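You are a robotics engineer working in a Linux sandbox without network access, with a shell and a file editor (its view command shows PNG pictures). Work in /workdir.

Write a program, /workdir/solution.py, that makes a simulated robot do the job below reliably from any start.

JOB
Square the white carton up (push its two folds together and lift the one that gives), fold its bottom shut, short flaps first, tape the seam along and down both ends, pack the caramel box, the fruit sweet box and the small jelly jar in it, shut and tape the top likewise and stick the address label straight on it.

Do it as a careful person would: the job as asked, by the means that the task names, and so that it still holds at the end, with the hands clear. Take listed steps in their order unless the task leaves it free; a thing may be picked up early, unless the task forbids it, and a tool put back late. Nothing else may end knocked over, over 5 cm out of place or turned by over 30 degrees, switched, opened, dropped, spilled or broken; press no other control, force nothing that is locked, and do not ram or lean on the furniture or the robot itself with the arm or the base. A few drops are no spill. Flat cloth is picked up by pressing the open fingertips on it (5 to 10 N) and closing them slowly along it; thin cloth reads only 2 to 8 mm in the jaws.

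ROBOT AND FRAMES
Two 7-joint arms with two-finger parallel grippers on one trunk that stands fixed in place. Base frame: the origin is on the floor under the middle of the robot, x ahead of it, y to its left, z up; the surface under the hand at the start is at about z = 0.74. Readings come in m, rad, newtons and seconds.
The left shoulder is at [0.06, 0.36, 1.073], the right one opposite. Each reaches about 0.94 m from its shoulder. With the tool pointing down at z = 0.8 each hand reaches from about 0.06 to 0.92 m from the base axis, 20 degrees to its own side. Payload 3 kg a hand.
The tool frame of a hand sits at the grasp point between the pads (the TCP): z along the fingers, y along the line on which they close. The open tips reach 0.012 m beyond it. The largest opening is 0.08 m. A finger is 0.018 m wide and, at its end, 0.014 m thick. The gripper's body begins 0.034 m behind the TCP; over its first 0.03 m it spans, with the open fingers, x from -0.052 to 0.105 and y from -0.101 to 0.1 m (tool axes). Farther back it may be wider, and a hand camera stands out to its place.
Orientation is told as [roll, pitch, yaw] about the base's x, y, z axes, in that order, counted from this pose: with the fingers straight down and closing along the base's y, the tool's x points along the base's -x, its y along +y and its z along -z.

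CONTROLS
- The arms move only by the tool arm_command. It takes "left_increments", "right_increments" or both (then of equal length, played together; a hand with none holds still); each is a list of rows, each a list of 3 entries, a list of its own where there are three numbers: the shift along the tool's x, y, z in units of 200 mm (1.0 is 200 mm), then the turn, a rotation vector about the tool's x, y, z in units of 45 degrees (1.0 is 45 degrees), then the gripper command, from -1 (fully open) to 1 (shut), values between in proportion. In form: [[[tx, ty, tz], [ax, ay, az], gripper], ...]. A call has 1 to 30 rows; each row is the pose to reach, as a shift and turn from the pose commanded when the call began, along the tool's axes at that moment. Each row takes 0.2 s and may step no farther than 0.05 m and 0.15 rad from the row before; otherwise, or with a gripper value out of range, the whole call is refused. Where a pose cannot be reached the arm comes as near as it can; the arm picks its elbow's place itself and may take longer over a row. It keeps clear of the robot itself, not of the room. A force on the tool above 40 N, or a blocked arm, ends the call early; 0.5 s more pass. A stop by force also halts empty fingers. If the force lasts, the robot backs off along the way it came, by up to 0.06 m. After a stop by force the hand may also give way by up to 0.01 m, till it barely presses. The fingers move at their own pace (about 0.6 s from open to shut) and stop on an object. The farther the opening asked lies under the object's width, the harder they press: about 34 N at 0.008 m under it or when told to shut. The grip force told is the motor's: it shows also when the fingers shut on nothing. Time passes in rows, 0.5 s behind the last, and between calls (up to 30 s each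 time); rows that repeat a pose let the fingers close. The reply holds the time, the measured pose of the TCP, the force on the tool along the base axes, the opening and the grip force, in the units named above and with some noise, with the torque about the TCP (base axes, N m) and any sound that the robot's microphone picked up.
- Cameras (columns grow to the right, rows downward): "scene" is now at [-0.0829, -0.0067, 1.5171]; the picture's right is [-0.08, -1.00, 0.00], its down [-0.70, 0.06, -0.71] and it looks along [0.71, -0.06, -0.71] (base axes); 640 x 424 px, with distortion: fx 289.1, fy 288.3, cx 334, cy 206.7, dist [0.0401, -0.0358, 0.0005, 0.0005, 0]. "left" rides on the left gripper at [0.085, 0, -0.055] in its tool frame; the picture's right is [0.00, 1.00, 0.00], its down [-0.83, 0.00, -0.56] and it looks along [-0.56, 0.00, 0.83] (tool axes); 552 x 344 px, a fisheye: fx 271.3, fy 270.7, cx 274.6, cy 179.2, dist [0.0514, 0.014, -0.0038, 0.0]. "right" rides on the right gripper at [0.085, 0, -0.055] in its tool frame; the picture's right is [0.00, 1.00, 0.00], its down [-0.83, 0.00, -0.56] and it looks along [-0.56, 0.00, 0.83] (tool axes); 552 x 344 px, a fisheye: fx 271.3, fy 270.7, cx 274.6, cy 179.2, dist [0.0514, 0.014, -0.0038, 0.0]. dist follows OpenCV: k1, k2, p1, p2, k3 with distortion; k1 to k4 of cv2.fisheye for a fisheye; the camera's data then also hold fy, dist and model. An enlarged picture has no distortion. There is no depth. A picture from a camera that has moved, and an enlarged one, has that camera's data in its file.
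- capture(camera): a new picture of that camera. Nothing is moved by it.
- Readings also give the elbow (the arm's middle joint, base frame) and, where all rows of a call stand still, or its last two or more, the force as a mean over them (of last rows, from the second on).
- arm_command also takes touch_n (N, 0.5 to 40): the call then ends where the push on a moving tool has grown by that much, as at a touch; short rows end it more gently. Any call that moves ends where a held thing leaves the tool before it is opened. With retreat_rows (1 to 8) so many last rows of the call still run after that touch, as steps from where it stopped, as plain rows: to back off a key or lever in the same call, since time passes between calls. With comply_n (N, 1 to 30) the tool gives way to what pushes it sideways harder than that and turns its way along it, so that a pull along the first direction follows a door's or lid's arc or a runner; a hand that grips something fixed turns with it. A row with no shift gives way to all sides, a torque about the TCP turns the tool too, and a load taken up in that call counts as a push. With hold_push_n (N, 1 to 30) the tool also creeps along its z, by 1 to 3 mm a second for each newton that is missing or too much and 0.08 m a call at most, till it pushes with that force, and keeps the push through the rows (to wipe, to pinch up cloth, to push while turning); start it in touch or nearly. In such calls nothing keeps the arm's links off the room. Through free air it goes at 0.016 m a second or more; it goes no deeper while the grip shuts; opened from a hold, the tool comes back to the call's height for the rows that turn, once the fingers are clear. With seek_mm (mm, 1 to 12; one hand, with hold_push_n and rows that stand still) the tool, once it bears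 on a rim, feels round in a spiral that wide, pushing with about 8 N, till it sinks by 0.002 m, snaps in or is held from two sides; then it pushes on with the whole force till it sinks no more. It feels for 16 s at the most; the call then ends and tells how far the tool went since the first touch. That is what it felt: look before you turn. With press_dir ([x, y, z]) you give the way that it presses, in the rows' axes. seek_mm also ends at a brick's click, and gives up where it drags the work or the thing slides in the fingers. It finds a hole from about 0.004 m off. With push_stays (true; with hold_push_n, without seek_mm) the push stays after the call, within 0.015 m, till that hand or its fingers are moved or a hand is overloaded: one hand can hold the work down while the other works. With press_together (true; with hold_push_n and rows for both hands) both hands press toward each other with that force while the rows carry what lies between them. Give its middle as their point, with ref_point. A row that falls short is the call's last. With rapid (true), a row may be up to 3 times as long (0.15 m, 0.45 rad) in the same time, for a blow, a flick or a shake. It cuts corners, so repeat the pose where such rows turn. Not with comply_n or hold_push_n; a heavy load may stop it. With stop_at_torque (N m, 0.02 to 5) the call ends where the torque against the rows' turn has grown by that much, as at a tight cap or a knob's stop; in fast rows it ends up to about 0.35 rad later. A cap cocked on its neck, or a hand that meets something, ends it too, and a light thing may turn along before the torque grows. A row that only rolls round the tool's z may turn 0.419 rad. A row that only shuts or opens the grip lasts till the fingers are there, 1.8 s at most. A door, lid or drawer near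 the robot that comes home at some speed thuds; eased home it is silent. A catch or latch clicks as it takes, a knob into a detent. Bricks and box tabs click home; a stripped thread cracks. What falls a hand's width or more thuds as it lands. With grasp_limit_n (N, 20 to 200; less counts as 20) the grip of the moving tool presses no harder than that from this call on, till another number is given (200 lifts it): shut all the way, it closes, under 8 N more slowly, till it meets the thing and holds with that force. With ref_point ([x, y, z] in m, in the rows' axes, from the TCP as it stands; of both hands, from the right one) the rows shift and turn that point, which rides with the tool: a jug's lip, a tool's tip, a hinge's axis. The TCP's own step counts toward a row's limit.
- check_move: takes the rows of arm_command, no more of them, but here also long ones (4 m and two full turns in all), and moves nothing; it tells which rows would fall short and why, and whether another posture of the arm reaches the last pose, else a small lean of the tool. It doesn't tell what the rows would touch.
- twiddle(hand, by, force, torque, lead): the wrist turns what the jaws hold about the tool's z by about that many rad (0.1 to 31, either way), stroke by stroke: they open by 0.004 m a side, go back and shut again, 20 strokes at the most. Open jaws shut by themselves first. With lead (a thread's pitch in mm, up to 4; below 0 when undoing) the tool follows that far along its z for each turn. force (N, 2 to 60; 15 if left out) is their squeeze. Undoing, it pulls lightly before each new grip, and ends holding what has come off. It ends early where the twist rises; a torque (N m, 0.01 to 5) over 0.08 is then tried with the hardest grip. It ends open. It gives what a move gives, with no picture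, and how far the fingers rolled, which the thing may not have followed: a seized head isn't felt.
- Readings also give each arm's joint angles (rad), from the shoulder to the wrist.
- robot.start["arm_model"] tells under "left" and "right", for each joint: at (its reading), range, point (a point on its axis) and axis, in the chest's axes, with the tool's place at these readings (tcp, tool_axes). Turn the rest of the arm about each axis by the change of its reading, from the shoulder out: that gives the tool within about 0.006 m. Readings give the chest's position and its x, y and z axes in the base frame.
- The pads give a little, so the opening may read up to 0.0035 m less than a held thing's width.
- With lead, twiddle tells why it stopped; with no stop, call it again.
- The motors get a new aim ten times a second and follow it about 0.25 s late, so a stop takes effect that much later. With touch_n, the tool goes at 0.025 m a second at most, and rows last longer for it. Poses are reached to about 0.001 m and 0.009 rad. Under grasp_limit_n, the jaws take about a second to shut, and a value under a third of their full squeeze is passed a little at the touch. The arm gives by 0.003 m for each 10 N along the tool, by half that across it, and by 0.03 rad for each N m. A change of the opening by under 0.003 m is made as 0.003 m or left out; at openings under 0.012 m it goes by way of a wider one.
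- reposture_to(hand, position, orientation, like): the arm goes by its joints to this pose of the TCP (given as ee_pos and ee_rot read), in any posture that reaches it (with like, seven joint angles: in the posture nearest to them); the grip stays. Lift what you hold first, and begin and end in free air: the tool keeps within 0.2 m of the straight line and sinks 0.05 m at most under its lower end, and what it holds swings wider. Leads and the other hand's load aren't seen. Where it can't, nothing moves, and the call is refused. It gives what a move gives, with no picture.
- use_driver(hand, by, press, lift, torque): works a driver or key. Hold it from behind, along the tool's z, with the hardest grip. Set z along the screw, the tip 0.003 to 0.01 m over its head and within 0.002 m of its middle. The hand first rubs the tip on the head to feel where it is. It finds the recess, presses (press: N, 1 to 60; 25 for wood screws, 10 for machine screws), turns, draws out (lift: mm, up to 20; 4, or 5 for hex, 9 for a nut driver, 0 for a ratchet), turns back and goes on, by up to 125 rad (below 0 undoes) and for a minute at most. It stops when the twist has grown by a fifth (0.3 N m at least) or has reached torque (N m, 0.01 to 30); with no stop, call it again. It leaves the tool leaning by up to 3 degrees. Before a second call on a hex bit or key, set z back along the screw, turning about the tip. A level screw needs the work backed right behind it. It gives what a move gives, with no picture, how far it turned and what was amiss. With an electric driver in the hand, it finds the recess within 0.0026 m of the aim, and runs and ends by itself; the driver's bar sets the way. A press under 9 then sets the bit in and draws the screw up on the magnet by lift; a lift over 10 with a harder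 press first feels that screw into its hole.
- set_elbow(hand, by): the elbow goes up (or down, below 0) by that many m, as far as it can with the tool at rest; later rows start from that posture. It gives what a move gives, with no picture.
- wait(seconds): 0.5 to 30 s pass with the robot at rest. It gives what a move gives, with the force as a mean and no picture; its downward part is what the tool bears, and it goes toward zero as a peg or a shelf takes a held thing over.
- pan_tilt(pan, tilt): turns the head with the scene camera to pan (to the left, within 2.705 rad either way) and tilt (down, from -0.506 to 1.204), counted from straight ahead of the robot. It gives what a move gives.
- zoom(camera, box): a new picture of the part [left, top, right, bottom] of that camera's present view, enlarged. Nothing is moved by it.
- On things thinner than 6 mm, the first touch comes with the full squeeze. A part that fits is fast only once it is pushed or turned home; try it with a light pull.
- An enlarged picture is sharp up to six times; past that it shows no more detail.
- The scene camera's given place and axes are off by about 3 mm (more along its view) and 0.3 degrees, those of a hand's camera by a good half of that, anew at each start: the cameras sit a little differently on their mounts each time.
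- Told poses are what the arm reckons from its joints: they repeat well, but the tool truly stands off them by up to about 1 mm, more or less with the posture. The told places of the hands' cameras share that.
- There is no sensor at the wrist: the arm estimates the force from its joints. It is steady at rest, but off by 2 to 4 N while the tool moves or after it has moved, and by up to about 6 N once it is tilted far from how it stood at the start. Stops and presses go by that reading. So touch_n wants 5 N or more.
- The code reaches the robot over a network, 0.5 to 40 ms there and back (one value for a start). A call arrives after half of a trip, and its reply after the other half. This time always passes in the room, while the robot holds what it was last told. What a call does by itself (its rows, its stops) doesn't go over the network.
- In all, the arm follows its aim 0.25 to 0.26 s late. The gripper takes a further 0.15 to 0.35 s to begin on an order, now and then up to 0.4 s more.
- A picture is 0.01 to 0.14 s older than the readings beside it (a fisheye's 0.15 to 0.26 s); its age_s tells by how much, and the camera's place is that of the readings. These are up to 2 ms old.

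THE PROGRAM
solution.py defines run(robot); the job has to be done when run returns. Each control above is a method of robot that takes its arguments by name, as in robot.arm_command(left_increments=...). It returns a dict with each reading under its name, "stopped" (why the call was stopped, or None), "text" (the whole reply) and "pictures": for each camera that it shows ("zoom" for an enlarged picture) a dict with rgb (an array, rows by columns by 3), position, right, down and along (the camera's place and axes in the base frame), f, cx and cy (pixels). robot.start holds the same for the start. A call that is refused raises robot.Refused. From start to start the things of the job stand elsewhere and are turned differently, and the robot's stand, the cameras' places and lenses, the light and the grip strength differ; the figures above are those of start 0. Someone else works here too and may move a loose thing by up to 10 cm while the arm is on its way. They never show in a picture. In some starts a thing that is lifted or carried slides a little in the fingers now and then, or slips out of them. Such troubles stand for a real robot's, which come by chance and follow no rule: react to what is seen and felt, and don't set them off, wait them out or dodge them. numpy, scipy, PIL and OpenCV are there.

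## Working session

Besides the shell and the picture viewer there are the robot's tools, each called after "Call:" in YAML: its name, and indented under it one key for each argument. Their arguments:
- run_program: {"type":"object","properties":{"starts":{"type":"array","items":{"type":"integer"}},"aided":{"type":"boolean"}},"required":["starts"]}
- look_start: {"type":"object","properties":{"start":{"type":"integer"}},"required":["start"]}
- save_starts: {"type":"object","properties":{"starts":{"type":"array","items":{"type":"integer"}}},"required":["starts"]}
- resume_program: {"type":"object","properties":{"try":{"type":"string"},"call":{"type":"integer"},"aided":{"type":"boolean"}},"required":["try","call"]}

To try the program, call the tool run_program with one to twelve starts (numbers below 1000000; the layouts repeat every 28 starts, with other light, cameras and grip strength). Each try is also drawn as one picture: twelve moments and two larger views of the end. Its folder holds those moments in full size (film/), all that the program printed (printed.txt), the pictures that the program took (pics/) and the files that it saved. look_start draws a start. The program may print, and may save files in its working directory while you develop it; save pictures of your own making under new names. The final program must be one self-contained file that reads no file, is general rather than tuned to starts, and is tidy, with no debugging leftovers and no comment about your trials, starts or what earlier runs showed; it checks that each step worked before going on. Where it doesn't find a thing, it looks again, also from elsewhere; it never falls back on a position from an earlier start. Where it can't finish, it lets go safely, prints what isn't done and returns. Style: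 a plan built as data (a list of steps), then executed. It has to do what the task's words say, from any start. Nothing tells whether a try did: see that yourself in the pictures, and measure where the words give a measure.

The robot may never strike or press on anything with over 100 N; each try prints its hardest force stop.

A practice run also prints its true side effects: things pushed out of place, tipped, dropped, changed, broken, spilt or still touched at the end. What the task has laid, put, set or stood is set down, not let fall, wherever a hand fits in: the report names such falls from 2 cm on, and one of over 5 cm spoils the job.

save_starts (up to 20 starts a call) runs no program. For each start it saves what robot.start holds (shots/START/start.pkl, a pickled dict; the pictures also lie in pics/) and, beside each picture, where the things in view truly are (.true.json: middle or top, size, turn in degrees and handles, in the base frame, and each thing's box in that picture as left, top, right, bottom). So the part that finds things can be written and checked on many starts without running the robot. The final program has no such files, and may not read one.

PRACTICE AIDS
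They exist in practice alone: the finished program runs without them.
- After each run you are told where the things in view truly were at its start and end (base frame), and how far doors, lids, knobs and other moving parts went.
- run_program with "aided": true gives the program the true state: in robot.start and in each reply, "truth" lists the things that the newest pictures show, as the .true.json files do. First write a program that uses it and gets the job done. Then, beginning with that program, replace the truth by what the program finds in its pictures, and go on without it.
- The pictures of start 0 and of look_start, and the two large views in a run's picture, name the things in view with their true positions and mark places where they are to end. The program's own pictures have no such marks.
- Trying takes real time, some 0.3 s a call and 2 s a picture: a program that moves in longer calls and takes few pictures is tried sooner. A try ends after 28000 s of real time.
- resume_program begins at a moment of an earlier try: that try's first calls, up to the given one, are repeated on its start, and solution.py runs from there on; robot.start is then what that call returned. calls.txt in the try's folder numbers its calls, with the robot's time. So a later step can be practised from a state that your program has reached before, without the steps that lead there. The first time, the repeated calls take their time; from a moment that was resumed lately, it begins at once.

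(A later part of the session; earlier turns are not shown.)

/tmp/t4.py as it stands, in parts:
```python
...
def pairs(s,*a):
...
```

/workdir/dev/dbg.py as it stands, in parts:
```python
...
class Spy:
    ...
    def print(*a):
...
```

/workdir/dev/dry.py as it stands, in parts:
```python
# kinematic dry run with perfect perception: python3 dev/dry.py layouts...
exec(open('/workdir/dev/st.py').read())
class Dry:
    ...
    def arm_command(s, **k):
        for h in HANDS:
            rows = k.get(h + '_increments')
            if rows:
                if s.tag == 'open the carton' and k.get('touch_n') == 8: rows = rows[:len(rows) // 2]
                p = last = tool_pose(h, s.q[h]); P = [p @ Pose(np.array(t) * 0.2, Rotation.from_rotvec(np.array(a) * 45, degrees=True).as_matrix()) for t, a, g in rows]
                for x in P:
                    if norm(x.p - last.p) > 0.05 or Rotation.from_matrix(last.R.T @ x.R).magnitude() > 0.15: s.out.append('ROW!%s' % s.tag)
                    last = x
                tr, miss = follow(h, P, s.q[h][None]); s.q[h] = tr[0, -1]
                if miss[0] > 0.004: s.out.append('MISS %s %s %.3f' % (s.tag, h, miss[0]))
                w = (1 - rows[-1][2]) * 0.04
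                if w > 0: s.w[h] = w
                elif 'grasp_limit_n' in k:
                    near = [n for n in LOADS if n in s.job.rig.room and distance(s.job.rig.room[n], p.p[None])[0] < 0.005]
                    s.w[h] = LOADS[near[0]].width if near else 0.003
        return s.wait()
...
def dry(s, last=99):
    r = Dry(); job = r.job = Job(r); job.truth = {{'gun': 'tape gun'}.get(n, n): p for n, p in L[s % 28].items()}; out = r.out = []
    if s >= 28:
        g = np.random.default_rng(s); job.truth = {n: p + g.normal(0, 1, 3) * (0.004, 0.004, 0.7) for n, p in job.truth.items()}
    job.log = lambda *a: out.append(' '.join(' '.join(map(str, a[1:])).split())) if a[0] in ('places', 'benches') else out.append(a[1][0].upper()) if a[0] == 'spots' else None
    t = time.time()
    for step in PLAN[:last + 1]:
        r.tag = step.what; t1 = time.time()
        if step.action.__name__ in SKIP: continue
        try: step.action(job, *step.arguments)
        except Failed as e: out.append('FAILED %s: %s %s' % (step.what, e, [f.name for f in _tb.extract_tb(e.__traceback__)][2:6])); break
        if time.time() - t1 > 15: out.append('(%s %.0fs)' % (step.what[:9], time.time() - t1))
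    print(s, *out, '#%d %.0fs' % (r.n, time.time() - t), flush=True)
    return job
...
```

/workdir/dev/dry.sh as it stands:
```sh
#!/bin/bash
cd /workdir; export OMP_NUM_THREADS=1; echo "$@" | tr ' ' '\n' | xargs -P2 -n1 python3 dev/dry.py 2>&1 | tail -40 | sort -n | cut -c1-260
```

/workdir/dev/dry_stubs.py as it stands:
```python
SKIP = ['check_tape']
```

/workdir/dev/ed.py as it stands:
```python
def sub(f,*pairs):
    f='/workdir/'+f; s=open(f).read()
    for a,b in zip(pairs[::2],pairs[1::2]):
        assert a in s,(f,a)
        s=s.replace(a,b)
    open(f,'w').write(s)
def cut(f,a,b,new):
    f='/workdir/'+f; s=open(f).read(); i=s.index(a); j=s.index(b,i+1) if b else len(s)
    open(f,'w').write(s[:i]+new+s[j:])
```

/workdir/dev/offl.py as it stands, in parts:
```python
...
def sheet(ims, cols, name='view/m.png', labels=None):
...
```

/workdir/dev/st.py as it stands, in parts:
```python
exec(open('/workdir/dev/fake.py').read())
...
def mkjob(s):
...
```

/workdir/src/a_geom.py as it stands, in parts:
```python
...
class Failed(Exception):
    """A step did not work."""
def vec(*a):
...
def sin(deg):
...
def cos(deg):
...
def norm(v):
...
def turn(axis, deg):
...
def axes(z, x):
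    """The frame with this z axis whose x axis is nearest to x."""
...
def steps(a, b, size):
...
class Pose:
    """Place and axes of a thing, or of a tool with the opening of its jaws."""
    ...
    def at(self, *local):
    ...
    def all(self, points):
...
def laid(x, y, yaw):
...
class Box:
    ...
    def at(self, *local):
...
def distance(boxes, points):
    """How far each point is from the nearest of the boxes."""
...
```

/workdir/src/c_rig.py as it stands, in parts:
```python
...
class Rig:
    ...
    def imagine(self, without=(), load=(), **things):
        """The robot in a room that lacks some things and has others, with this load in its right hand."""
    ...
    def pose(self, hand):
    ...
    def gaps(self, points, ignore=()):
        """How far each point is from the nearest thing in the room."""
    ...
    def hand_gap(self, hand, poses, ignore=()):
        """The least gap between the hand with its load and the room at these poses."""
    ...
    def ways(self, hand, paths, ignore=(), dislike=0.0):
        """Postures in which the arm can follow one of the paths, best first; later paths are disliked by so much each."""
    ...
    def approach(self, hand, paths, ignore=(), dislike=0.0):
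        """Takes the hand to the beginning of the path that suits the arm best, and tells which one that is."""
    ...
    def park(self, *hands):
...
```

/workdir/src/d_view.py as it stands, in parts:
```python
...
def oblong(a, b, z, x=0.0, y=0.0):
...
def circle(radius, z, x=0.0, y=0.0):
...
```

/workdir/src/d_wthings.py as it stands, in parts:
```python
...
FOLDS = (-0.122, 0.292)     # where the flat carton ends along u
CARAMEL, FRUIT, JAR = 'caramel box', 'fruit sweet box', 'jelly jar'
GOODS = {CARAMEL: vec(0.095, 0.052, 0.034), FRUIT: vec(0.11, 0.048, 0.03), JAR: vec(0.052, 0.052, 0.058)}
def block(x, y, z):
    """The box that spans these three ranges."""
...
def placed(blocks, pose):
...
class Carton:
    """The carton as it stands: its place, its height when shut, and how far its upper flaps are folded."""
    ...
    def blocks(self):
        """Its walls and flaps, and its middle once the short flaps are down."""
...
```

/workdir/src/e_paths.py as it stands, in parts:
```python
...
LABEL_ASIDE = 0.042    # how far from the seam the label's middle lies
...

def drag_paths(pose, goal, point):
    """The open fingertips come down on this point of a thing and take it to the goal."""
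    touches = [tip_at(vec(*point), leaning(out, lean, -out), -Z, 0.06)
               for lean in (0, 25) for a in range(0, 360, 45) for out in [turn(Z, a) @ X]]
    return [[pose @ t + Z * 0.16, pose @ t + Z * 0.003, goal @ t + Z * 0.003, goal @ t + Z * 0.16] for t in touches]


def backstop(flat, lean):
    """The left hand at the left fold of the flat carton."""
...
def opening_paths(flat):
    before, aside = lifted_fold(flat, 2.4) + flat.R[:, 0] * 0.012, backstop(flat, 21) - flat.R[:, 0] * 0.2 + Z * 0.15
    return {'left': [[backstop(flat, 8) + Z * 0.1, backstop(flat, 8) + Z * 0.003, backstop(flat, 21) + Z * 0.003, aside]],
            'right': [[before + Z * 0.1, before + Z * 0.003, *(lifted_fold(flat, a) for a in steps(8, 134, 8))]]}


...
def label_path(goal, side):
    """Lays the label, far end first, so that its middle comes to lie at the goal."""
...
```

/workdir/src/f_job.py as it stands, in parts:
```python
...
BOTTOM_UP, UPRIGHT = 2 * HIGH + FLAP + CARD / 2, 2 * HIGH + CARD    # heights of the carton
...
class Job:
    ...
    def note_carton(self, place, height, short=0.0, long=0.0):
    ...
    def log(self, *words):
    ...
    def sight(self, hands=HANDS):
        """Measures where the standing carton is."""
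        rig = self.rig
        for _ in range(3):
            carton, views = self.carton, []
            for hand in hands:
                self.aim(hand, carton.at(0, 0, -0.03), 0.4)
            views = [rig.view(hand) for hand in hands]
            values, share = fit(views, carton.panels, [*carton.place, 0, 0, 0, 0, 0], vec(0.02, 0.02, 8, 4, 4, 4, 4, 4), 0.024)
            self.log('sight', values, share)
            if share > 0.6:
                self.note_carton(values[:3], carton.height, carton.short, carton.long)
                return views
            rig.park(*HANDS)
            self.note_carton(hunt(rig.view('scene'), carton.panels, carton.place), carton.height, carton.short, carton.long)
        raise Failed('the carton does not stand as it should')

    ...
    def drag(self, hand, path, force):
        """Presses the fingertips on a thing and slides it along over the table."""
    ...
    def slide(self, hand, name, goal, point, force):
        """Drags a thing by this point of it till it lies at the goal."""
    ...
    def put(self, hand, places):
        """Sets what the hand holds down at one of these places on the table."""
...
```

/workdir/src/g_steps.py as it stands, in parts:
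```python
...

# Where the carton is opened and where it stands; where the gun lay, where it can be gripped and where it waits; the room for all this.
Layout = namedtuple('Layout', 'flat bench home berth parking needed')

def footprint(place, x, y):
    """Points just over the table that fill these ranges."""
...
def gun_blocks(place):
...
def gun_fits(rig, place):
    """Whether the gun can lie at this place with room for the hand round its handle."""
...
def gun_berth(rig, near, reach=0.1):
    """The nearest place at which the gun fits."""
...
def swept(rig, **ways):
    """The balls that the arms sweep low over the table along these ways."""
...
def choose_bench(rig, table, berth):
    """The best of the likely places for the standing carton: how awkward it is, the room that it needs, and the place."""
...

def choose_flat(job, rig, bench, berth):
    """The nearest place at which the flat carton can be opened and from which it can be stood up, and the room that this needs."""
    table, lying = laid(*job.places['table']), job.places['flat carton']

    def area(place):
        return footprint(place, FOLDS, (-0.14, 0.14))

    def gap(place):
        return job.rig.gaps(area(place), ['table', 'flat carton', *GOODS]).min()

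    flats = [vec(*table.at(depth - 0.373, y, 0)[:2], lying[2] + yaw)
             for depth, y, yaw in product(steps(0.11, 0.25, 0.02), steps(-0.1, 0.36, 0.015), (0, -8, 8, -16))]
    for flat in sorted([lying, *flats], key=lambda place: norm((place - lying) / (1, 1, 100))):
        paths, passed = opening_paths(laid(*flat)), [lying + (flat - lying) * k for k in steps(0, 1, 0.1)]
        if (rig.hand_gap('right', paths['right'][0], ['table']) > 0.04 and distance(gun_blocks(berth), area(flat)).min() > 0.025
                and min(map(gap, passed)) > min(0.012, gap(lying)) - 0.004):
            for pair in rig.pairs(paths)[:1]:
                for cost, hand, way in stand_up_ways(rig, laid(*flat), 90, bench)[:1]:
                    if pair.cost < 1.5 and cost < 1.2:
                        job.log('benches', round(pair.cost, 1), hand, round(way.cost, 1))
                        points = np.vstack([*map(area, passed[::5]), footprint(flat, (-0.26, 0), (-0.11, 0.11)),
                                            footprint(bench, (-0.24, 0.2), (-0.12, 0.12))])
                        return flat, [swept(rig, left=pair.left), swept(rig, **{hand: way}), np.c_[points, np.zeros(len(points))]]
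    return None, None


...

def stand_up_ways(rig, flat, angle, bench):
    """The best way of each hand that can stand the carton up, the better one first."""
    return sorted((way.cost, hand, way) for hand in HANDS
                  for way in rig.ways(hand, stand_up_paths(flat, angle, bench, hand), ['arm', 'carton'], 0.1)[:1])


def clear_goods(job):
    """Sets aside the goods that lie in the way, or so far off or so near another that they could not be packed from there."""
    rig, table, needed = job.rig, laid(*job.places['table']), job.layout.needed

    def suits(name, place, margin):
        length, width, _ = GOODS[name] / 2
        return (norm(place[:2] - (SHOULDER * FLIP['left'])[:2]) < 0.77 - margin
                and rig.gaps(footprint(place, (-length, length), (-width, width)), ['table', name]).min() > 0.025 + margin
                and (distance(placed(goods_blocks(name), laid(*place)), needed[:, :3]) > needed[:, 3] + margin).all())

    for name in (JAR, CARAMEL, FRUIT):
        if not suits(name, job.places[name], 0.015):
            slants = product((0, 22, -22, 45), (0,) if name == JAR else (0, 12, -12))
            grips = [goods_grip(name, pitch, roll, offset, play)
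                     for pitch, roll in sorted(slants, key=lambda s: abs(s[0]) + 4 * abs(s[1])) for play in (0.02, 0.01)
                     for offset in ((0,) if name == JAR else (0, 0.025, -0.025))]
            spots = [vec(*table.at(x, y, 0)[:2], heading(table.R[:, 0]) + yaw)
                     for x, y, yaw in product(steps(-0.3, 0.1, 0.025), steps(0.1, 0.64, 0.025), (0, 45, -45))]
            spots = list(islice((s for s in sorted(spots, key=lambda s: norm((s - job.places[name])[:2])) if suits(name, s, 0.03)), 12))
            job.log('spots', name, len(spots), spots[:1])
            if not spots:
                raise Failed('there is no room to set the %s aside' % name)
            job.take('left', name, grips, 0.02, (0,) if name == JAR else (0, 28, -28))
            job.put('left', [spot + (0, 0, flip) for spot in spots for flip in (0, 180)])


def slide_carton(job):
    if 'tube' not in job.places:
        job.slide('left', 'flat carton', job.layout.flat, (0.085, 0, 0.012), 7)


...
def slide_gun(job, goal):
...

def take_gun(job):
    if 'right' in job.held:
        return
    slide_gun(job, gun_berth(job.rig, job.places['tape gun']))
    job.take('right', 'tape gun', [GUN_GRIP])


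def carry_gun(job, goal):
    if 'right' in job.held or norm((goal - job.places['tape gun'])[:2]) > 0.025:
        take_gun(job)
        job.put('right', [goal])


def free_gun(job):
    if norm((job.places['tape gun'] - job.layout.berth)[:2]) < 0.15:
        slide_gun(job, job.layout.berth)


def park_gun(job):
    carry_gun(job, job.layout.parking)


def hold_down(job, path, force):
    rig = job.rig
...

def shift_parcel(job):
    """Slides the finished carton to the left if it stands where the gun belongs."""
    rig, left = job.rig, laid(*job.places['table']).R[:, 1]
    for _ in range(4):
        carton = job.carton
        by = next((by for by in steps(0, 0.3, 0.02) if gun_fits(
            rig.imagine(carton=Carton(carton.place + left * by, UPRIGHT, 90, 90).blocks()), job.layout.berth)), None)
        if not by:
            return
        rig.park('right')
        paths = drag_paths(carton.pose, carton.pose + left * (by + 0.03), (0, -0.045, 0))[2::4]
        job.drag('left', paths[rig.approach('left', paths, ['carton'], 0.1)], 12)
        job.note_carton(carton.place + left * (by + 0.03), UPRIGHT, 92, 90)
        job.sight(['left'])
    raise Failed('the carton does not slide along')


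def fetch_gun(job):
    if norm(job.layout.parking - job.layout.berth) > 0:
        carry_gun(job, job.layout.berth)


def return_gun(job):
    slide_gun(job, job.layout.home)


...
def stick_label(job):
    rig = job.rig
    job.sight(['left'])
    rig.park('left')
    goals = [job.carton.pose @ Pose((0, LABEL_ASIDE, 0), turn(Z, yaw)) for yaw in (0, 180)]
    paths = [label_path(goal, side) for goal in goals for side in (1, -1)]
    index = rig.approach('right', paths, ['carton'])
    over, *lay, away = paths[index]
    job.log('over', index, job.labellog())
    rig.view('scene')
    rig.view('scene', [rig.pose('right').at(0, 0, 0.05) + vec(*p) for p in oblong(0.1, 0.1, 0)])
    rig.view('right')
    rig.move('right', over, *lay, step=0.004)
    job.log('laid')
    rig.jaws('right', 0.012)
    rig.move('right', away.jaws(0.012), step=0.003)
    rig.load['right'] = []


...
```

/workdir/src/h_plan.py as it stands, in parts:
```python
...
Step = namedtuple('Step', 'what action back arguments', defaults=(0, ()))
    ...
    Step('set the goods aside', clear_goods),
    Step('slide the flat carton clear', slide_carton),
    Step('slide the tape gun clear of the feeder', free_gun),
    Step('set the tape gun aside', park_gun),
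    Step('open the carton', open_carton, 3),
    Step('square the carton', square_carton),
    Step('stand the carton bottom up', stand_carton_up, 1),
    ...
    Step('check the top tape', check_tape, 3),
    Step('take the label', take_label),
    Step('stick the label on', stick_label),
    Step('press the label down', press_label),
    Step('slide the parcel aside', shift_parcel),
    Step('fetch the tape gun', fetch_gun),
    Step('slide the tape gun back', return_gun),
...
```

```bash
cd /workdir && export OMP_NUM_THREADS=1 && python3 - <<'E'
exec(open('dev/ed.py').read())
cut('src/g_steps.py','def choose_flat(','def stand_up_ways(','''def flat_area(place):
    return footprint(place, FOLDS, (-0.14, 0.14))


def flat_places(rig, table, lying):
    """Places to which the flat carton can be slid from where it lies, the nearest first."""
    places = [vec(*table.at(depth - 0.373, y, 0)[:2], lying[2] + yaw)
              for depth, y, yaw in product(steps(0.11, 0.25, 0.02), steps(-0.1, 0.36, 0.015), (0, -8, 8, -16))]
    least = min(0.012, rig.gaps(flat_area(lying), ['table']).min()) - 0.004
    for place in sorted([lying, *places], key=lambda place: norm((place - lying) / (1, 1, 100))):
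        if all(rig.gaps(flat_area(passed), ['table']).min() > least for passed in np.linspace(place, lying, 10)):
            yield place


def choose_flat(job, rig, places, bench):
    """The first of these places at which the carton can be opened and from which it can be stood up, and the room that this needs."""
    for place in places:
        paths = opening_paths(laid(*place))
        for pair in rig.pairs(paths)[:1] if rig.hand_gap('right', paths['right'][0], ['table']) > 0.04 else []:
            for cost, hand, way in stand_up_ways(rig, laid(*place), 90, bench)[:1] if pair.cost < 1.3 else []:
                if cost < 1.2:
                    job.log('benches', round(pair.cost, 1), hand, round(way.cost, 1))
                    return place, [swept(rig, left=pair.left), swept(rig, **{hand: way})]
    return None, []


def plan_places(job):
    """Chooses where to work: with the gun left near its own place if that is not too awkward, else with the gun set aside."""
    table, lying, home = laid(*job.places['table']), job.places['flat carton'], job.places['tape gun']
    rig = job.rig.imagine([*GOODS, 'flat carton', 'tape gun'])

    def with_gun(place):
        return rig.imagine(**{'tape gun': gun_blocks(place)})

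    berth = parking = gun_berth(rig, home)
    clear = next((place for place in flat_places(with_gun(home), table, lying)
                  if distance(gun_blocks(berth), flat_area(place)).min() > 0.025), lying)
    for aside in (False, True):
        cost, needed, bench = choose_bench(rig if aside else with_gun(berth), table, berth)
        job.log('benches', round(cost, 1))
        if cost >= (np.inf if aside else 11):
            continue
        if aside:
            work = (placed([block((-0.2, 0.28), (-0.11, 0.11), (0, 0.3))], laid(*bench))
                    + placed([block((-0.2, 0.09), (-0.07, 0.5), (0, 0.08))], laid(*job.places['label'])))
            parking = gun_berth(rig.imagine(work=work), berth, 0.5)
        flat, more = choose_flat(job, with_gun(parking), flat_places(with_gun(parking), table, clear), bench)
        if more:
            points = np.vstack([*map(flat_area, (lying, (lying + flat) / 2, clear, flat)),
                                footprint(flat, (-0.26, 0), (-0.11, 0.11)), footprint(bench, (-0.24, 0.2), (-0.12, 0.12))])
            job.layout = Layout(clear if aside else flat, flat, bench, home, berth, parking,
                                np.vstack([needed, *more, np.insert(points, 3, 0, axis=1)]))
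            job.log('places', (job.layout.clear - flat).round(2) if aside else '', flat.round(2), bench.round(2), (berth - home)[:2].round(2), (parking - berth)[:2].round(2) if aside else '')
            return
    raise Failed('there is no place where both arms can work on the carton')


''')
sub('src/g_steps.py',"""# Where the carton is opened and where it stands; where the gun lay, where it can be gripped and where it waits; the room for all this.
Layout = namedtuple('Layout', 'flat bench""","""# Where the flat carton is clear of the gun, where it is opened and where it then stands;
# where the gun lay, where it can be gripped and where it waits; balls that fill the room needed for the work.
Layout = namedtuple('Layout', 'clear flat bench""",
"""def slide_carton(job):
    if 'tube' not in job.places:
        job.slide('left', 'flat carton', job.layout.flat, (0.085, 0, 0.012), 7)
""","""def slide_carton(job, where):
    if 'tube' not in job.places and (where == 'clear' or job.layout.flat is not job.layout.clear or job.failures[open_carton]):
        job.rig.park('right')
        job.slide('left', 'flat carton', getattr(job.layout, where), (0.085, 0, 0.012), 7)
""",
"""def free_gun(job):
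    if norm((job.places['tape gun'] - job.layout.berth)[:2]) < 0.15:
        slide_gun(job, job.layout.berth)
""","""def free_gun(job):
    slide_gun(job, job.layout.berth)
""")
sub('src/e_paths.py',"backstop(flat, 21) + Z * 0.003, aside]],","*[backstop(flat, 21) + Z * 0.003] * 9, aside]],")
sub('src/h_plan.py',"""    Step('open the carton', open_carton, 3),
""","""    Step('slide the flat carton between the hands', slide_carton, 0, ['flat']),
    Step('open the carton', open_carton, 1),
""","Step('slide the flat carton clear', slide_carton)","Step('slide the flat carton clear of the gun', slide_carton, 0, ['clear'])")
sub('dev/dry.py',"k.get('touch_n') == 8: rows = rows[:len(rows) // 2]","k.get('touch_n') == 8: rows = rows[:len(rows) // 2]\n                if s.tag == 'open the carton' and k.get('hold_push_n', 0) > 15: rows = [[np.array(t) + np.array(k['press_dir']) * 0.015, a, g] for t, a, g in rows]")
sub('dev/dry.py',"rows[:len(rows) // 2]","rows[:len(rows) * 3 // 4]")
E
time dev/dry.sh 0 5 12 21
```

```text
0 9.7 0.8 left 0.5 [ 0.65 0.19 -77. ] [ 0.59 0.06 -57. ] [-0.02 0.02] J C F #411 31s
5 inf 10.2 1.0 left 0.7 [0. 0.06 8. ] [ 0.6 0.29 -68. ] [ 0.64 0.11 -57. ] [0. 0.03] [ 0.08 -0.36] (choose wh 24s) J C F #483 43s
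12 inf 9.7 0.9 left 1.2 [0.04 0.07 0. ] [ 0.59 0.3 -78. ] [ 0.61 0.09 -53. ] [-0.03 0.06] [ 0.06 -0.36] (choose wh 32s) J C F #474 53s
21 inf 9.6 1.1 right 0.6 [0.03 0.03 0. ] [ 0.61 0.29 -82. ] [ 0.59 0.05 -53. ] [-0.03 0.06] [ 0.05 -0.36] (choose wh 17s) J C F FAILED fold the short bottom flaps: the left arm finds no way there ['close_in', 'sight', 'aim', 'approach'] #136 25s
real	1m25.499s
user	2m33.308s
sys	0m0.543s
```

```bash
cd /workdir && export OMP_NUM_THREADS=1 && python3 - <<'E'
exec(open('dev/ed.py').read())
sub('src/f_job.py',"""            carton, views = self.carton, []
            for hand in hands:
""","""            carton = self.carton
            for hand in sorted(hands, key=lambda hand: norm(rig.pose(hand).p - carton.pose.p)):
""")
sub('dev/dry.py',"' '.join(' '.join(map(str, a[1:])).split())","' '.join(' '.join(map(str, a[1:])).split()).replace('[ ', '[').replace('0.', '.').replace('. ', ' ').replace('.]', ']')")
E
timeout 570 dev/dry.sh 1 2 3 4 6 7 8 9 10 11 13 14 15 16 17 18 19 20 21 22 23 24 25 26 27
```

```text
1 inf 9.7 .8 right .6 [  ] [.63 .26 -78 ] [.58 .06 -57 ] [-.02 .06] [.06 -.36] J C F #470 33s
2 inf 9.7 1.2 right .6 [.03 .03  ] [.62 .29 -85 ] [.58 .02 -57 ] [ .07] [ -.37] (choose wh 16s) J C F FAILED take the label: the right arm finds no way there ['reach_for', 'approach'] #402 33s
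3 inf 9.6 .9 right .6 [  ] [.59 .27 -81 ] [.56 .02 -57 ] [ .07] [.08 -.36] J C F #477 32s
4 12.4 12.8 .9 left .5 [- .03  ] [.69 .21 -82 ] [.69 .09 -53 ] [ ] [.06 -.28] (choose wh 27s) J C F FAILED stick the label on: the right arm finds no way there ['approach'] #406 44s
6 9.6 .7 left .5 [.66 .14 -74 ] [.58 .04 -53 ] [ .01] J C F FAILED set the goods aside: there is no room to set the fruit sweet box aside [] #30 15s
7 9.9 1.1 left .9 [.65 .26 -85 ] [.63 .09 -53 ] [.02 .03] (choose wh 17s) J C F FAILED set the goods aside: there is no room to set the fruit sweet box aside [] #28 18s
8 9.6 1.2 right .6 [.62 .26 -92 ] [.58 .08 -53 ] [ .07] (choose wh 19s) J C F FAILED set the goods aside: there is no room to set the fruit sweet box aside [] #30 20s
9 9.6 .8 right .6 [.61 .06 -101 ] [.58 .04 -53 ] [.02 .04] J C F FAILED set the goods aside: there is no room to set the fruit sweet box aside [] #29 16s
10 9.7 .8 right .6 [.61 .22 -79 ] [.6 .06 -53 ] [.01 .04] J C F #422 32s
11 inf 9.6 .8 right .6 [  ] [.59 .23 -85 ] [.58 .03 -53 ] [ .02] [.1 -.22] J C F FAILED set the tape gun aside: the right arm finds no way there ['carry_gun', 'put', 'approach'] #72 17s
13 9.7 1.0 left 1.0 [.65 .24 -89 ] [.62 .09 -53 ] [ .07] (choose wh 16s) J C F FAILED set the goods aside: there is no room to set the fruit sweet box aside [] #31 19s
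14 9.7 1.1 right .6 [.61 .22 -96 ] [.57 .06 -57 ] [ .07] J C F FAILED set the goods aside: there is no room to set the fruit sweet box aside [] #30 16s
15 11.6 11.6 .7 left .5 [  ] [.73 -.03 -99 ] [.66 .04 -57 ] [.03 .06] [.1 -.11] (choose wh 22s) J C F FAILED set the goods aside: there is no room to set the fruit sweet box aside [] #31 24s
16 9.7 .7 left .5 [.62 .03 -9 ] [.6 .04 -57 ] [ ] J C F FAILED set the goods aside: there is no room to set the fruit sweet box aside [] #31 16s
17 12.9 12.9 .7 left .5 [  ] [.7 -.05 -103 ] [.68 .05 -53 ] [ .04] [.1 -.33] (choose wh 26s) J C F FAILED set the goods aside: there is no room to set the fruit sweet box aside [] #30 28s
18 12.2 12.2 1.1 left .8 [ .01  ] [.74 .16 -96 ] [.67 .08 -57 ] [ .04] [.1 -.14] (choose wh 21s) J C F FAILED set the goods aside: there is no room to set the fruit sweet box aside [] #31 24s
19 1.1 1.1 left 1.1 [.63 .27 -84 ] [.61 .11 -57 ] [ .07] (choose wh 18s) J C F FAILED set the goods aside: there is no room to set the fruit sweet box aside [] #30 20s
20 9.6 .7 left .5 [.55 -.01 -78 ] [.57 .03 -57 ] [ ] J C F #415 32s
21 inf 9.6 1.1 right .6 [.03 .03  ] [.61 .29 -82 ] [.59 .05 -53 ] [-.03 .06] [.05 -.36] (choose wh 18s) J C F #476 39s
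22 9.7 1.2 right .6 [.69 .2 -99 ] [.59 .05 -57 ] [.03 .06] J C FAILED set the goods aside: there is no room to set the caramel box aside [] #18 14s
23 9.7 .8 left 1.0 [.59 .26 -8 ] [.6 .09 -53 ] [ .01] (choose wh 16s) J C F #401 32s
24 1.2 .8 left .7 [.66 .05 -102 ] [.63 .05 -57 ] [ .07] J C F FAILED set the goods aside: there is no room to set the fruit sweet box aside [] #30 16s
25 9.8 .9 left 1.1 [.58 .31 -75 ] [.61 .1 -53 ] [ ] (choose wh 26s) J C F #401 44s
26 inf 9.9 1.0 left .5 [.01 .03  ] [.67 .23 -78 ] [.62 .08 -57 ] [-.03 .06] [.06 -.36] (choose wh 19s) J C F #487 40s
27 12.1 12.1 .7 left .5 [  ] [.68 .15 -84 ] [.68 .09 -57 ] [ .01] [.1 -.07] (choose wh 22s) J C F FAILED set the goods aside: there is no room to set the fruit sweet box aside [] #29 24s
```

```bash
cd /workdir && export OMP_NUM_THREADS=1 && cat > dev/top.py <<'E'
import sys; A=sys.argv[1:]; __name__='x'
exec(open('/workdir/dev/dry.py').read())
def top(job,S=330):
    im=np.full((330,560,3),255,np.uint8); P=lambda p:(int(280-S*(p[1]-0.1)),int(370-S*p[0]+20))
    for b in job.layout.needed: cv2.circle(im,P(b),max(1,int(S*b[3])),(255,180,180) if b[3] else (150,150,255),1)
    for n,bs in job.rig.room.items():
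        for b in bs:
            if b.half.max()<0.9: cv2.polylines(im,[np.array([P(b.at(*p)) for p in oblong(*b.half[:2],0)])],True,(0,140,0) if n in GOODS else (0,0,0),1)
    cv2.circle(im,P(vec(0.06,0.36)),int(S*0.74),(200,200,0),1)
    return im
sheet([top(dry(int(s),int(os.environ.get('LAST',2)))) for s in A],2,labels=A)
E
python3 dev/top.py 6 22 | cut -c1-100
```

```text
6 9.6 .7 left .5 [.66 .14 -74 ] [.58 .04 -53 ] [ .01] J C F FAILED set the goods aside: there is no 
22 9.7 1.2 right .6 [.69 .2 -99 ] [.59 .05 -57 ] [.03 .06] J C FAILED set the goods aside: there is 
```

View /workdir/view/m.png

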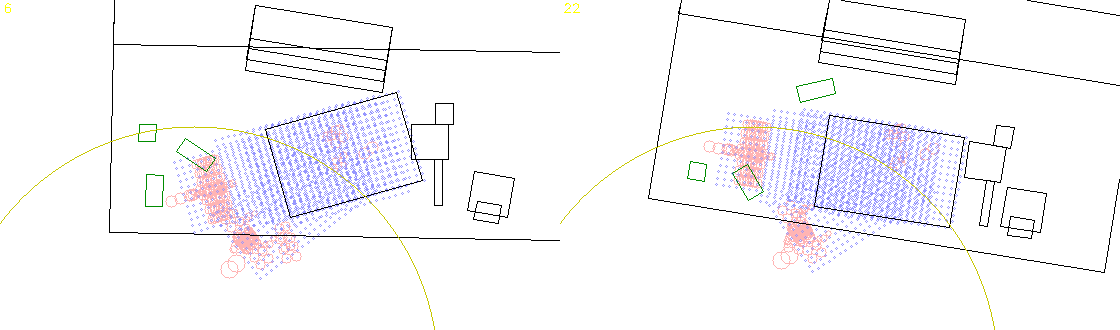

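```bash
cd /workdir && export OMP_NUM_THREADS=1 && python3 - <<'E'
exec(open('dev/ed.py').read())
cut('src/g_steps.py','def plan_places(','def stand_up_ways(','''def plan_places(job):
    """Chooses where to work: with the gun left near its own place if that is not too awkward, else with the gun set aside."""
    table, lying, home = laid(*job.places['table']), job.places['flat carton'], job.places['tape gun']
    rig = job.rig.imagine([*GOODS, 'flat carton', 'tape gun'])

    def with_gun(place):
        return rig.imagine(**{'tape gun': gun_blocks(place)})

    berth = gun_berth(rig, home)
    options = [(*choose_bench(rig if aside else with_gun(berth), table, berth), aside) for aside in (False, True)]
    job.log('benches', *[round(o[0], 1) for o in options])
    for cost, needed, bench, aside in sorted(options, key=lambda option: option[0] + option[-1]):
        if cost == np.inf:
            break
        clear, parking = lying, berth
        if aside:
            work = (placed([block((-0.2, 0.28), (-0.11, 0.11), (0, 0.3))], laid(*bench))
                    + placed([block((-0.2, 0.2), (-0.07, 0.5), (0, 0.08))], laid(*job.places['label'])))
            parking = gun_berth(rig.imagine(work=work), berth, 0.5)
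            clear = next((place for place in flat_places(with_gun(home), table, lying)
                          if distance(gun_blocks(berth), flat_area(place)).min() > 0.025), lying)
        room = with_gun(parking if aside else home)
        flat, more = choose_flat(job, room, flat_places(room, table, clear), bench)
        if more:
            points = np.vstack([*map(flat_area, (lying, (lying + flat) / 2, clear, flat)), footprint(bench, (-0.24, 0.2), (-0.12, 0.12))])
            job.layout = Layout(clear, flat, bench, home, berth, parking, aside, np.vstack([needed, *more, np.insert(points, 3, 0, axis=1)]))
            job.log('places', (clear - lying).round(2) if aside else '', (flat - lying).round(2), bench.round(2), (berth - home)[:2].round(2), (parking - berth)[:2].round(2) if aside else '')
            return
    raise Failed('there is no place where both arms can work on the carton')


''')
sub('src/g_steps.py',"parking needed')","parking aside needed')",
"where it can be gripped and where it waits; balls that fill the room needed for the work.","where it can be gripped, where it waits and whether that is elsewhere; balls that fill the room for the work.",
"paths['right'][0], ['table']) > 0.04","paths['right'][0], ['table']) > 0.03",
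"""def slide_carton(job, where):
    if 'tube' not in job.places and (where == 'clear' or job.layout.flat is not job.layout.clear or job.failures[open_carton]):
        job.rig.park('right')
        job.slide('left', 'flat carton', getattr(job.layout, where), (0.085, 0, 0.012), 7)
""","""def slide_carton(job, goal=None):
    if 'tube' not in job.places:
        job.rig.park('right')
        job.slide('left', 'flat carton', job.layout.flat if goal is None else goal, (0.085, 0, 0.012), 7)
""",
"""def free_gun(job):
    slide_gun(job, job.layout.berth)


def park_gun(job):
    carry_gun(job, job.layout.parking)
""","""def park_gun(job):
    if job.layout.aside:
        slide_carton(job, job.layout.clear)
        carry_gun(job, job.layout.parking)
""",
"""    if 'right' in job.held or norm((goal - job.places['tape gun'])[:2]) > 0.025:
        take_gun(job)
        job.put('right', [goal])
""","""    take_gun(job)
    job.put('right', [goal])
""","    if norm(job.layout.parking - job.layout.berth) > 0:","    if job.layout.aside:",
"< 0.77 - margin","< (0.87 if name == JAR else 0.785) - margin","> 0.025 + margin","> 0.02 + margin",
"job.places[name], 0.015)","job.places[name], 0.02)",
"norm((s - job.places[name])[:2])) if suits","norm((s - table.at(-0.4, 0.8, 0))[:2])) if suits",
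"(0, 45, -45))]\n            spots","(0, 90, 45, -45))]\n            spots")
cut('src/g_steps.py','def shift_parcel(','def fetch_gun(','''def shift_parcel(job):
    """Slides the taped carton along if it stands where the gun belongs or where the label could not be laid on it."""
    rig, left = job.rig, laid(*job.places['table']).R[:, 1]

    def suits(place):
        carton = Carton(place, UPRIGHT, 90, 90)
        trial = rig.imagine(carton=carton.blocks())
        return gun_fits(trial, job.layout.berth) and any(way.cost < 1.5 for way in trial.ways('right', label_paths(carton), ['arm', 'carton']))

    for _ in range(4):
        carton = job.carton
        if suits(carton.place):
            return
        shifts = sorted((left * by - Z * yaw for by in steps(0, 0.24, 0.03) for yaw in (0, 15, 30)), key=lambda shift: norm(shift / (1, 1, 200)))
        for shift in islice((shift for shift in shifts[1:] if suits(carton.place + shift) and suits(carton.place + 0.7 * shift)), 1):
            job.log('benches', 'parcel', shift.round(2))
            rig.park('right')
            paths = drag_paths(carton.pose, Carton(carton.place + shift, UPRIGHT).pose, (0, 0, 0), 0.08)[::4]
            job.drag('left', paths[rig.approach('left', paths, ['carton'], 0.1)], 12)
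            job.note_carton(carton.place + shift, UPRIGHT, 92, 90)
            job.sight(['left'])
    raise Failed('the carton cannot be slid to a better place')


''')
sub('src/e_paths.py',"def drag_paths(pose, goal, point):","def drag_paths(pose, goal, point, opening=0.06):","-out), -Z, 0.06)\n               for lean","-out), -Z, opening)\n               for lean")
open('src/e_paths.py','a').write('''def label_paths(carton):
    return [label_path(carton.pose @ Pose((0, LABEL_ASIDE, 0), turn(Z, yaw)), side) for yaw in (0, 180) for side in (1, -1)]


''')
sub('src/g_steps.py',"""    goals = [job.carton.pose @ Pose((0, LABEL_ASIDE, 0), turn(Z, yaw)) for yaw in (0, 180)]
    paths = [label_path(goal, side) for goal in goals for side in (1, -1)]
""","""    paths = label_paths(job.carton)
""","""    rig = job.rig
    _, (over, before, pinch""","""    rig = job.rig
    rig.park('left')
    _, (over, before, pinch""")
sub('src/h_plan.py',"""    Step('slide the flat carton clear of the gun', slide_carton, 0, ['clear']),
    Step('slide the tape gun clear of the feeder', free_gun),
""","","slide_carton, 0, ['flat'])","slide_carton)","""    Step('slide the parcel aside', shift_parcel),
""","","""    Step('take the label'""","""    Step('slide the parcel aside', shift_parcel),
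    Step('take the label'""")
E
tail -c 300 src/e_paths.py | head -3; timeout 570 dev/dry.sh 2 4 6 8 9 11 13 14 15 17 18 22 24 27
```

```text
25, 48, 45), (0, 40, 52), (0, 20, 58), (0, 4, 62))]
    return [lay[0] + Z * 0.05, *lay, lay[-1] - lay[-1].R[:, 2] * 0.05 - goal.R[:, 0] * 0.025]

2 inf 9.7 1.2 right .6 [-.01 .09  ] [-.04 .05  ] [.58 .02 -57 ] [ .07] [ -.37] (choose wh 17s) J C F parcel [-.02 .18  ] FAILED take the label: the right arm finds no way there ['reach_for', 'approach'] #414 37s
4 12.4 12.8 FAILED choose where to work: there is no room to grip the tape gun ['gun_berth'] #4 67s
6 9.6 9.6 .7 left .5 [-.02 .14  ] [.58 .04 -53 ] [ .01] (choose wh 27s) J C F #402 45s
8 9.6 9.6 .8 right .6 [-.03 .09  ] [.58 .08 -53 ] [ .07] (choose wh 32s) J C F FAILED take the label: the right arm finds no way there ['reach_for', 'approach'] #365 50s
9 9.6 9.6 .8 left .5 [-.03 .11  ] [.58 .04 -53 ] [.02 .04] (choose wh 26s) J C F #433 46s
11 inf 9.6 FAILED choose where to work: there is no room to grip the tape gun ['gun_berth'] #4 14s
13 9.7 9.8 .8 left .6 [-.02 .09  ] [.62 .09 -53 ] [ .07] (choose wh 29s) J C F #430 47s
14 9.7 9.6 .8 right .6 [-.02 .09  ] [.57 .06 -57 ] [ .07] (choose wh 28s) J C F FAILED take the label: the right arm finds no way there ['reach_for', 'approach'] #380 46s
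15 11.6 11.6 .7 left .5 [-.01 .1  ] [.66 .04 -57 ] [.03 .06] (choose wh 22s) J C F FAILED set the goods aside: there is no room to set the fruit sweet box aside [] #31 24s
17 12.9 12.9 .7 left .5 [-.01 .07  ] [.68 .05 -53 ] [ .04] (choose wh 26s) J C F FAILED set the goods aside: there is no room to set the fruit sweet box aside [] #30 29s
18 12.2 12.2 1.2 left .8 [-.04 .07  ] [.67 .08 -57 ] [ .04] (choose wh 21s) J C F FAILED set the goods aside: there is no room to set the fruit sweet box aside [] #29 23s
22 9.7 9.7 .8 right .6 [-.01 .09  ] [.59 .05 -57 ] [.03 .06] (choose wh 26s) J C F FAILED take the label: the right arm finds no way there ['reach_for', 'approach'] #372 45s
24 1.2 1.2 .7 left .5 [- .1  ] [.63 .05 -57 ] [ .07] (choose wh 24s) J C F #446 42s
27 12.1 12.1 1.2 left .8 [- .11 -8 ] [.68 .09 -57 ] [ .01] (choose wh 21s) J C F parcel [  -15] FAILED press the label down: the right arm finds no way there ['approach'] #400 38s
```

```bash
cd /workdir && export OMP_NUM_THREADS=1 && cat > /tmp/t5.py <<'E'
exec(open('/workdir/dev/st.py').read())
def pp(label, side, pitch=35, keys=((-0.06, 0.11), (-0.04, 0.01), (0, 0), (0.004, 0.016), (-0.06, 0.11)), yaw=0):
    pinch = label @ Pose((-0.048, 0, 0.077), turn(Z,yaw)@axes(vec(cos(pitch), 0, -sin(pitch)), side * Y), 0.03)
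    return [pinch + label.R @ vec(x, 0, z) for x, z in keys]
for s in range(28):
    job=mkjob(s); rig=job.rig.imagine([*GOODS,'flat carton','tape gun']); lab=laid(*job.places['label'])
    b=gun_berth(rig,job.places['tape gun']); rig.room['tape gun']=gun_blocks(b)
    out=[]
    for kw in (dict(),dict(keys=((-0.03, 0.006), (0, 0), (0.004, 0.016), (-0.03, 0.08))),dict(pitch=45)):
        out+=['|']
        for side in (1,-1):
            W=rig.ways('right',[pp(lab,side,**kw)],['arm','label']); out.append('%.1f'%W[0].cost if W else '--')
    print(s,job.places['label'].round(2),*out)
E
python3 /tmp/t5.py & python3 dev/top.py 15 18 | cut -c1-10; wait
```

```text
0 [ 0.71 -0.48 -7.  ] | 1.2 1.3 | 1.2 1.2 | 0.5 0.5
1 [ 0.67 -0.33 12.  ] | 1.1 1.3 | 1.1 1.3 | 0.5 0.6
2 [ 0.62 -0.28  5.  ] | -- -- | -- -- | 0.8 0.7
3 [ 0.6  -0.33  9.  ] | 2.8 -- | -- -- | 1.0 0.8
4 [ 0.73 -0.34  5.  ] | 1.2 1.2 | 1.2 1.2 | 0.5 0.5
5 [ 0.73 -0.22 15.  ] | 1.2 1.1 | 1.2 1.1 | 0.5 0.5
6 [  0.57  -0.54 -10.  ] | 1.4 1.4 | 1.3 1.4 | 0.9 0.7
7 [  0.74  -0.41 -13.  ] | 1.0 0.9 | 1.0 0.9 | 0.5 0.5
8 [ 0.56 -0.42 -2.  ] | -- -- | -- -- | 1.3 1.1
9 [  0.46  -0.61 -22.  ] | 1.4 1.5 | 1.4 1.4 | 1.2 1.1
10 [  0.65  -0.44 -30.  ] | 0.5 0.5 | 0.5 0.5 | 0.5 0.4
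11 [ 0.54 -0.35 -7.  ] | 2.3 1.9 | 1.5 1.5 | 1.4 1.4
12 [ 0.68 -0.22 12.  ] | 1.5 1.3 | 1.5 1.3 | 0.7 0.5
13 [ 0.62 -0.43  1.  ] | 1.4 1.4 | 1.2 1.4 | 0.7 0.6
14 [ 0.5  -0.45 -6.  ] | -- -- | -- -- | -- --
15 [ 0.56 -0.6  -9.  ] | 0.6 1.1 | 0.6 0.9 | 0.5 0.6
16 [  0.53  -0.63 -19.  ] | 1.2 1.2 | 1.1 1.2 | 0.7 0.7
17 [ 0.65 -0.64 -3.  ] | 0.4 0.6 | 0.4 0.6 | 0.4 0.6
18 [ 0.58 -0.41 -2.  ] | -- -- | -- -- | 1.1 1.0
19 [ 0.67 -0.4   6.  ] | 1.0 1.2 | 1.0 1.2 | 0.5 0.6
20 [ 0.48 -0.59 -4.  ] | 0.7 0.7 | 0.6 0.6 | 0.7 0.6
21 [ 0.65 -0.26  8.  ] | 1.6 1.5 | 1.6 1.5 | 0.7 0.6
22 [ 0.52 -0.45 -9.  ] | -- -- | -- -- | 1.5 1.3
23 [  0.74  -0.36 -10.  ] | 0.9 0.8 | 0.9 0.8 | 0.5 0.5
24 [  0.49  -0.6  -12.  ] | 0.8 0.9 | 0.6 0.8 | 0.6 0.8
25 [ 0.68 -0.4  19.  ] | 0.4 0.7 | 0.4 0.5 | 0.4 0.5
26 [ 0.72 -0.33 12.  ] | 0.9 1.1 | 0.9 1.1 | 0.5 0.5
27 [ 0.63 -0.44 15.  ] | 0.4 0.7 | 0.4 0.6 | 0.4 0.6
15 11.6 11
18 12.2 12
```

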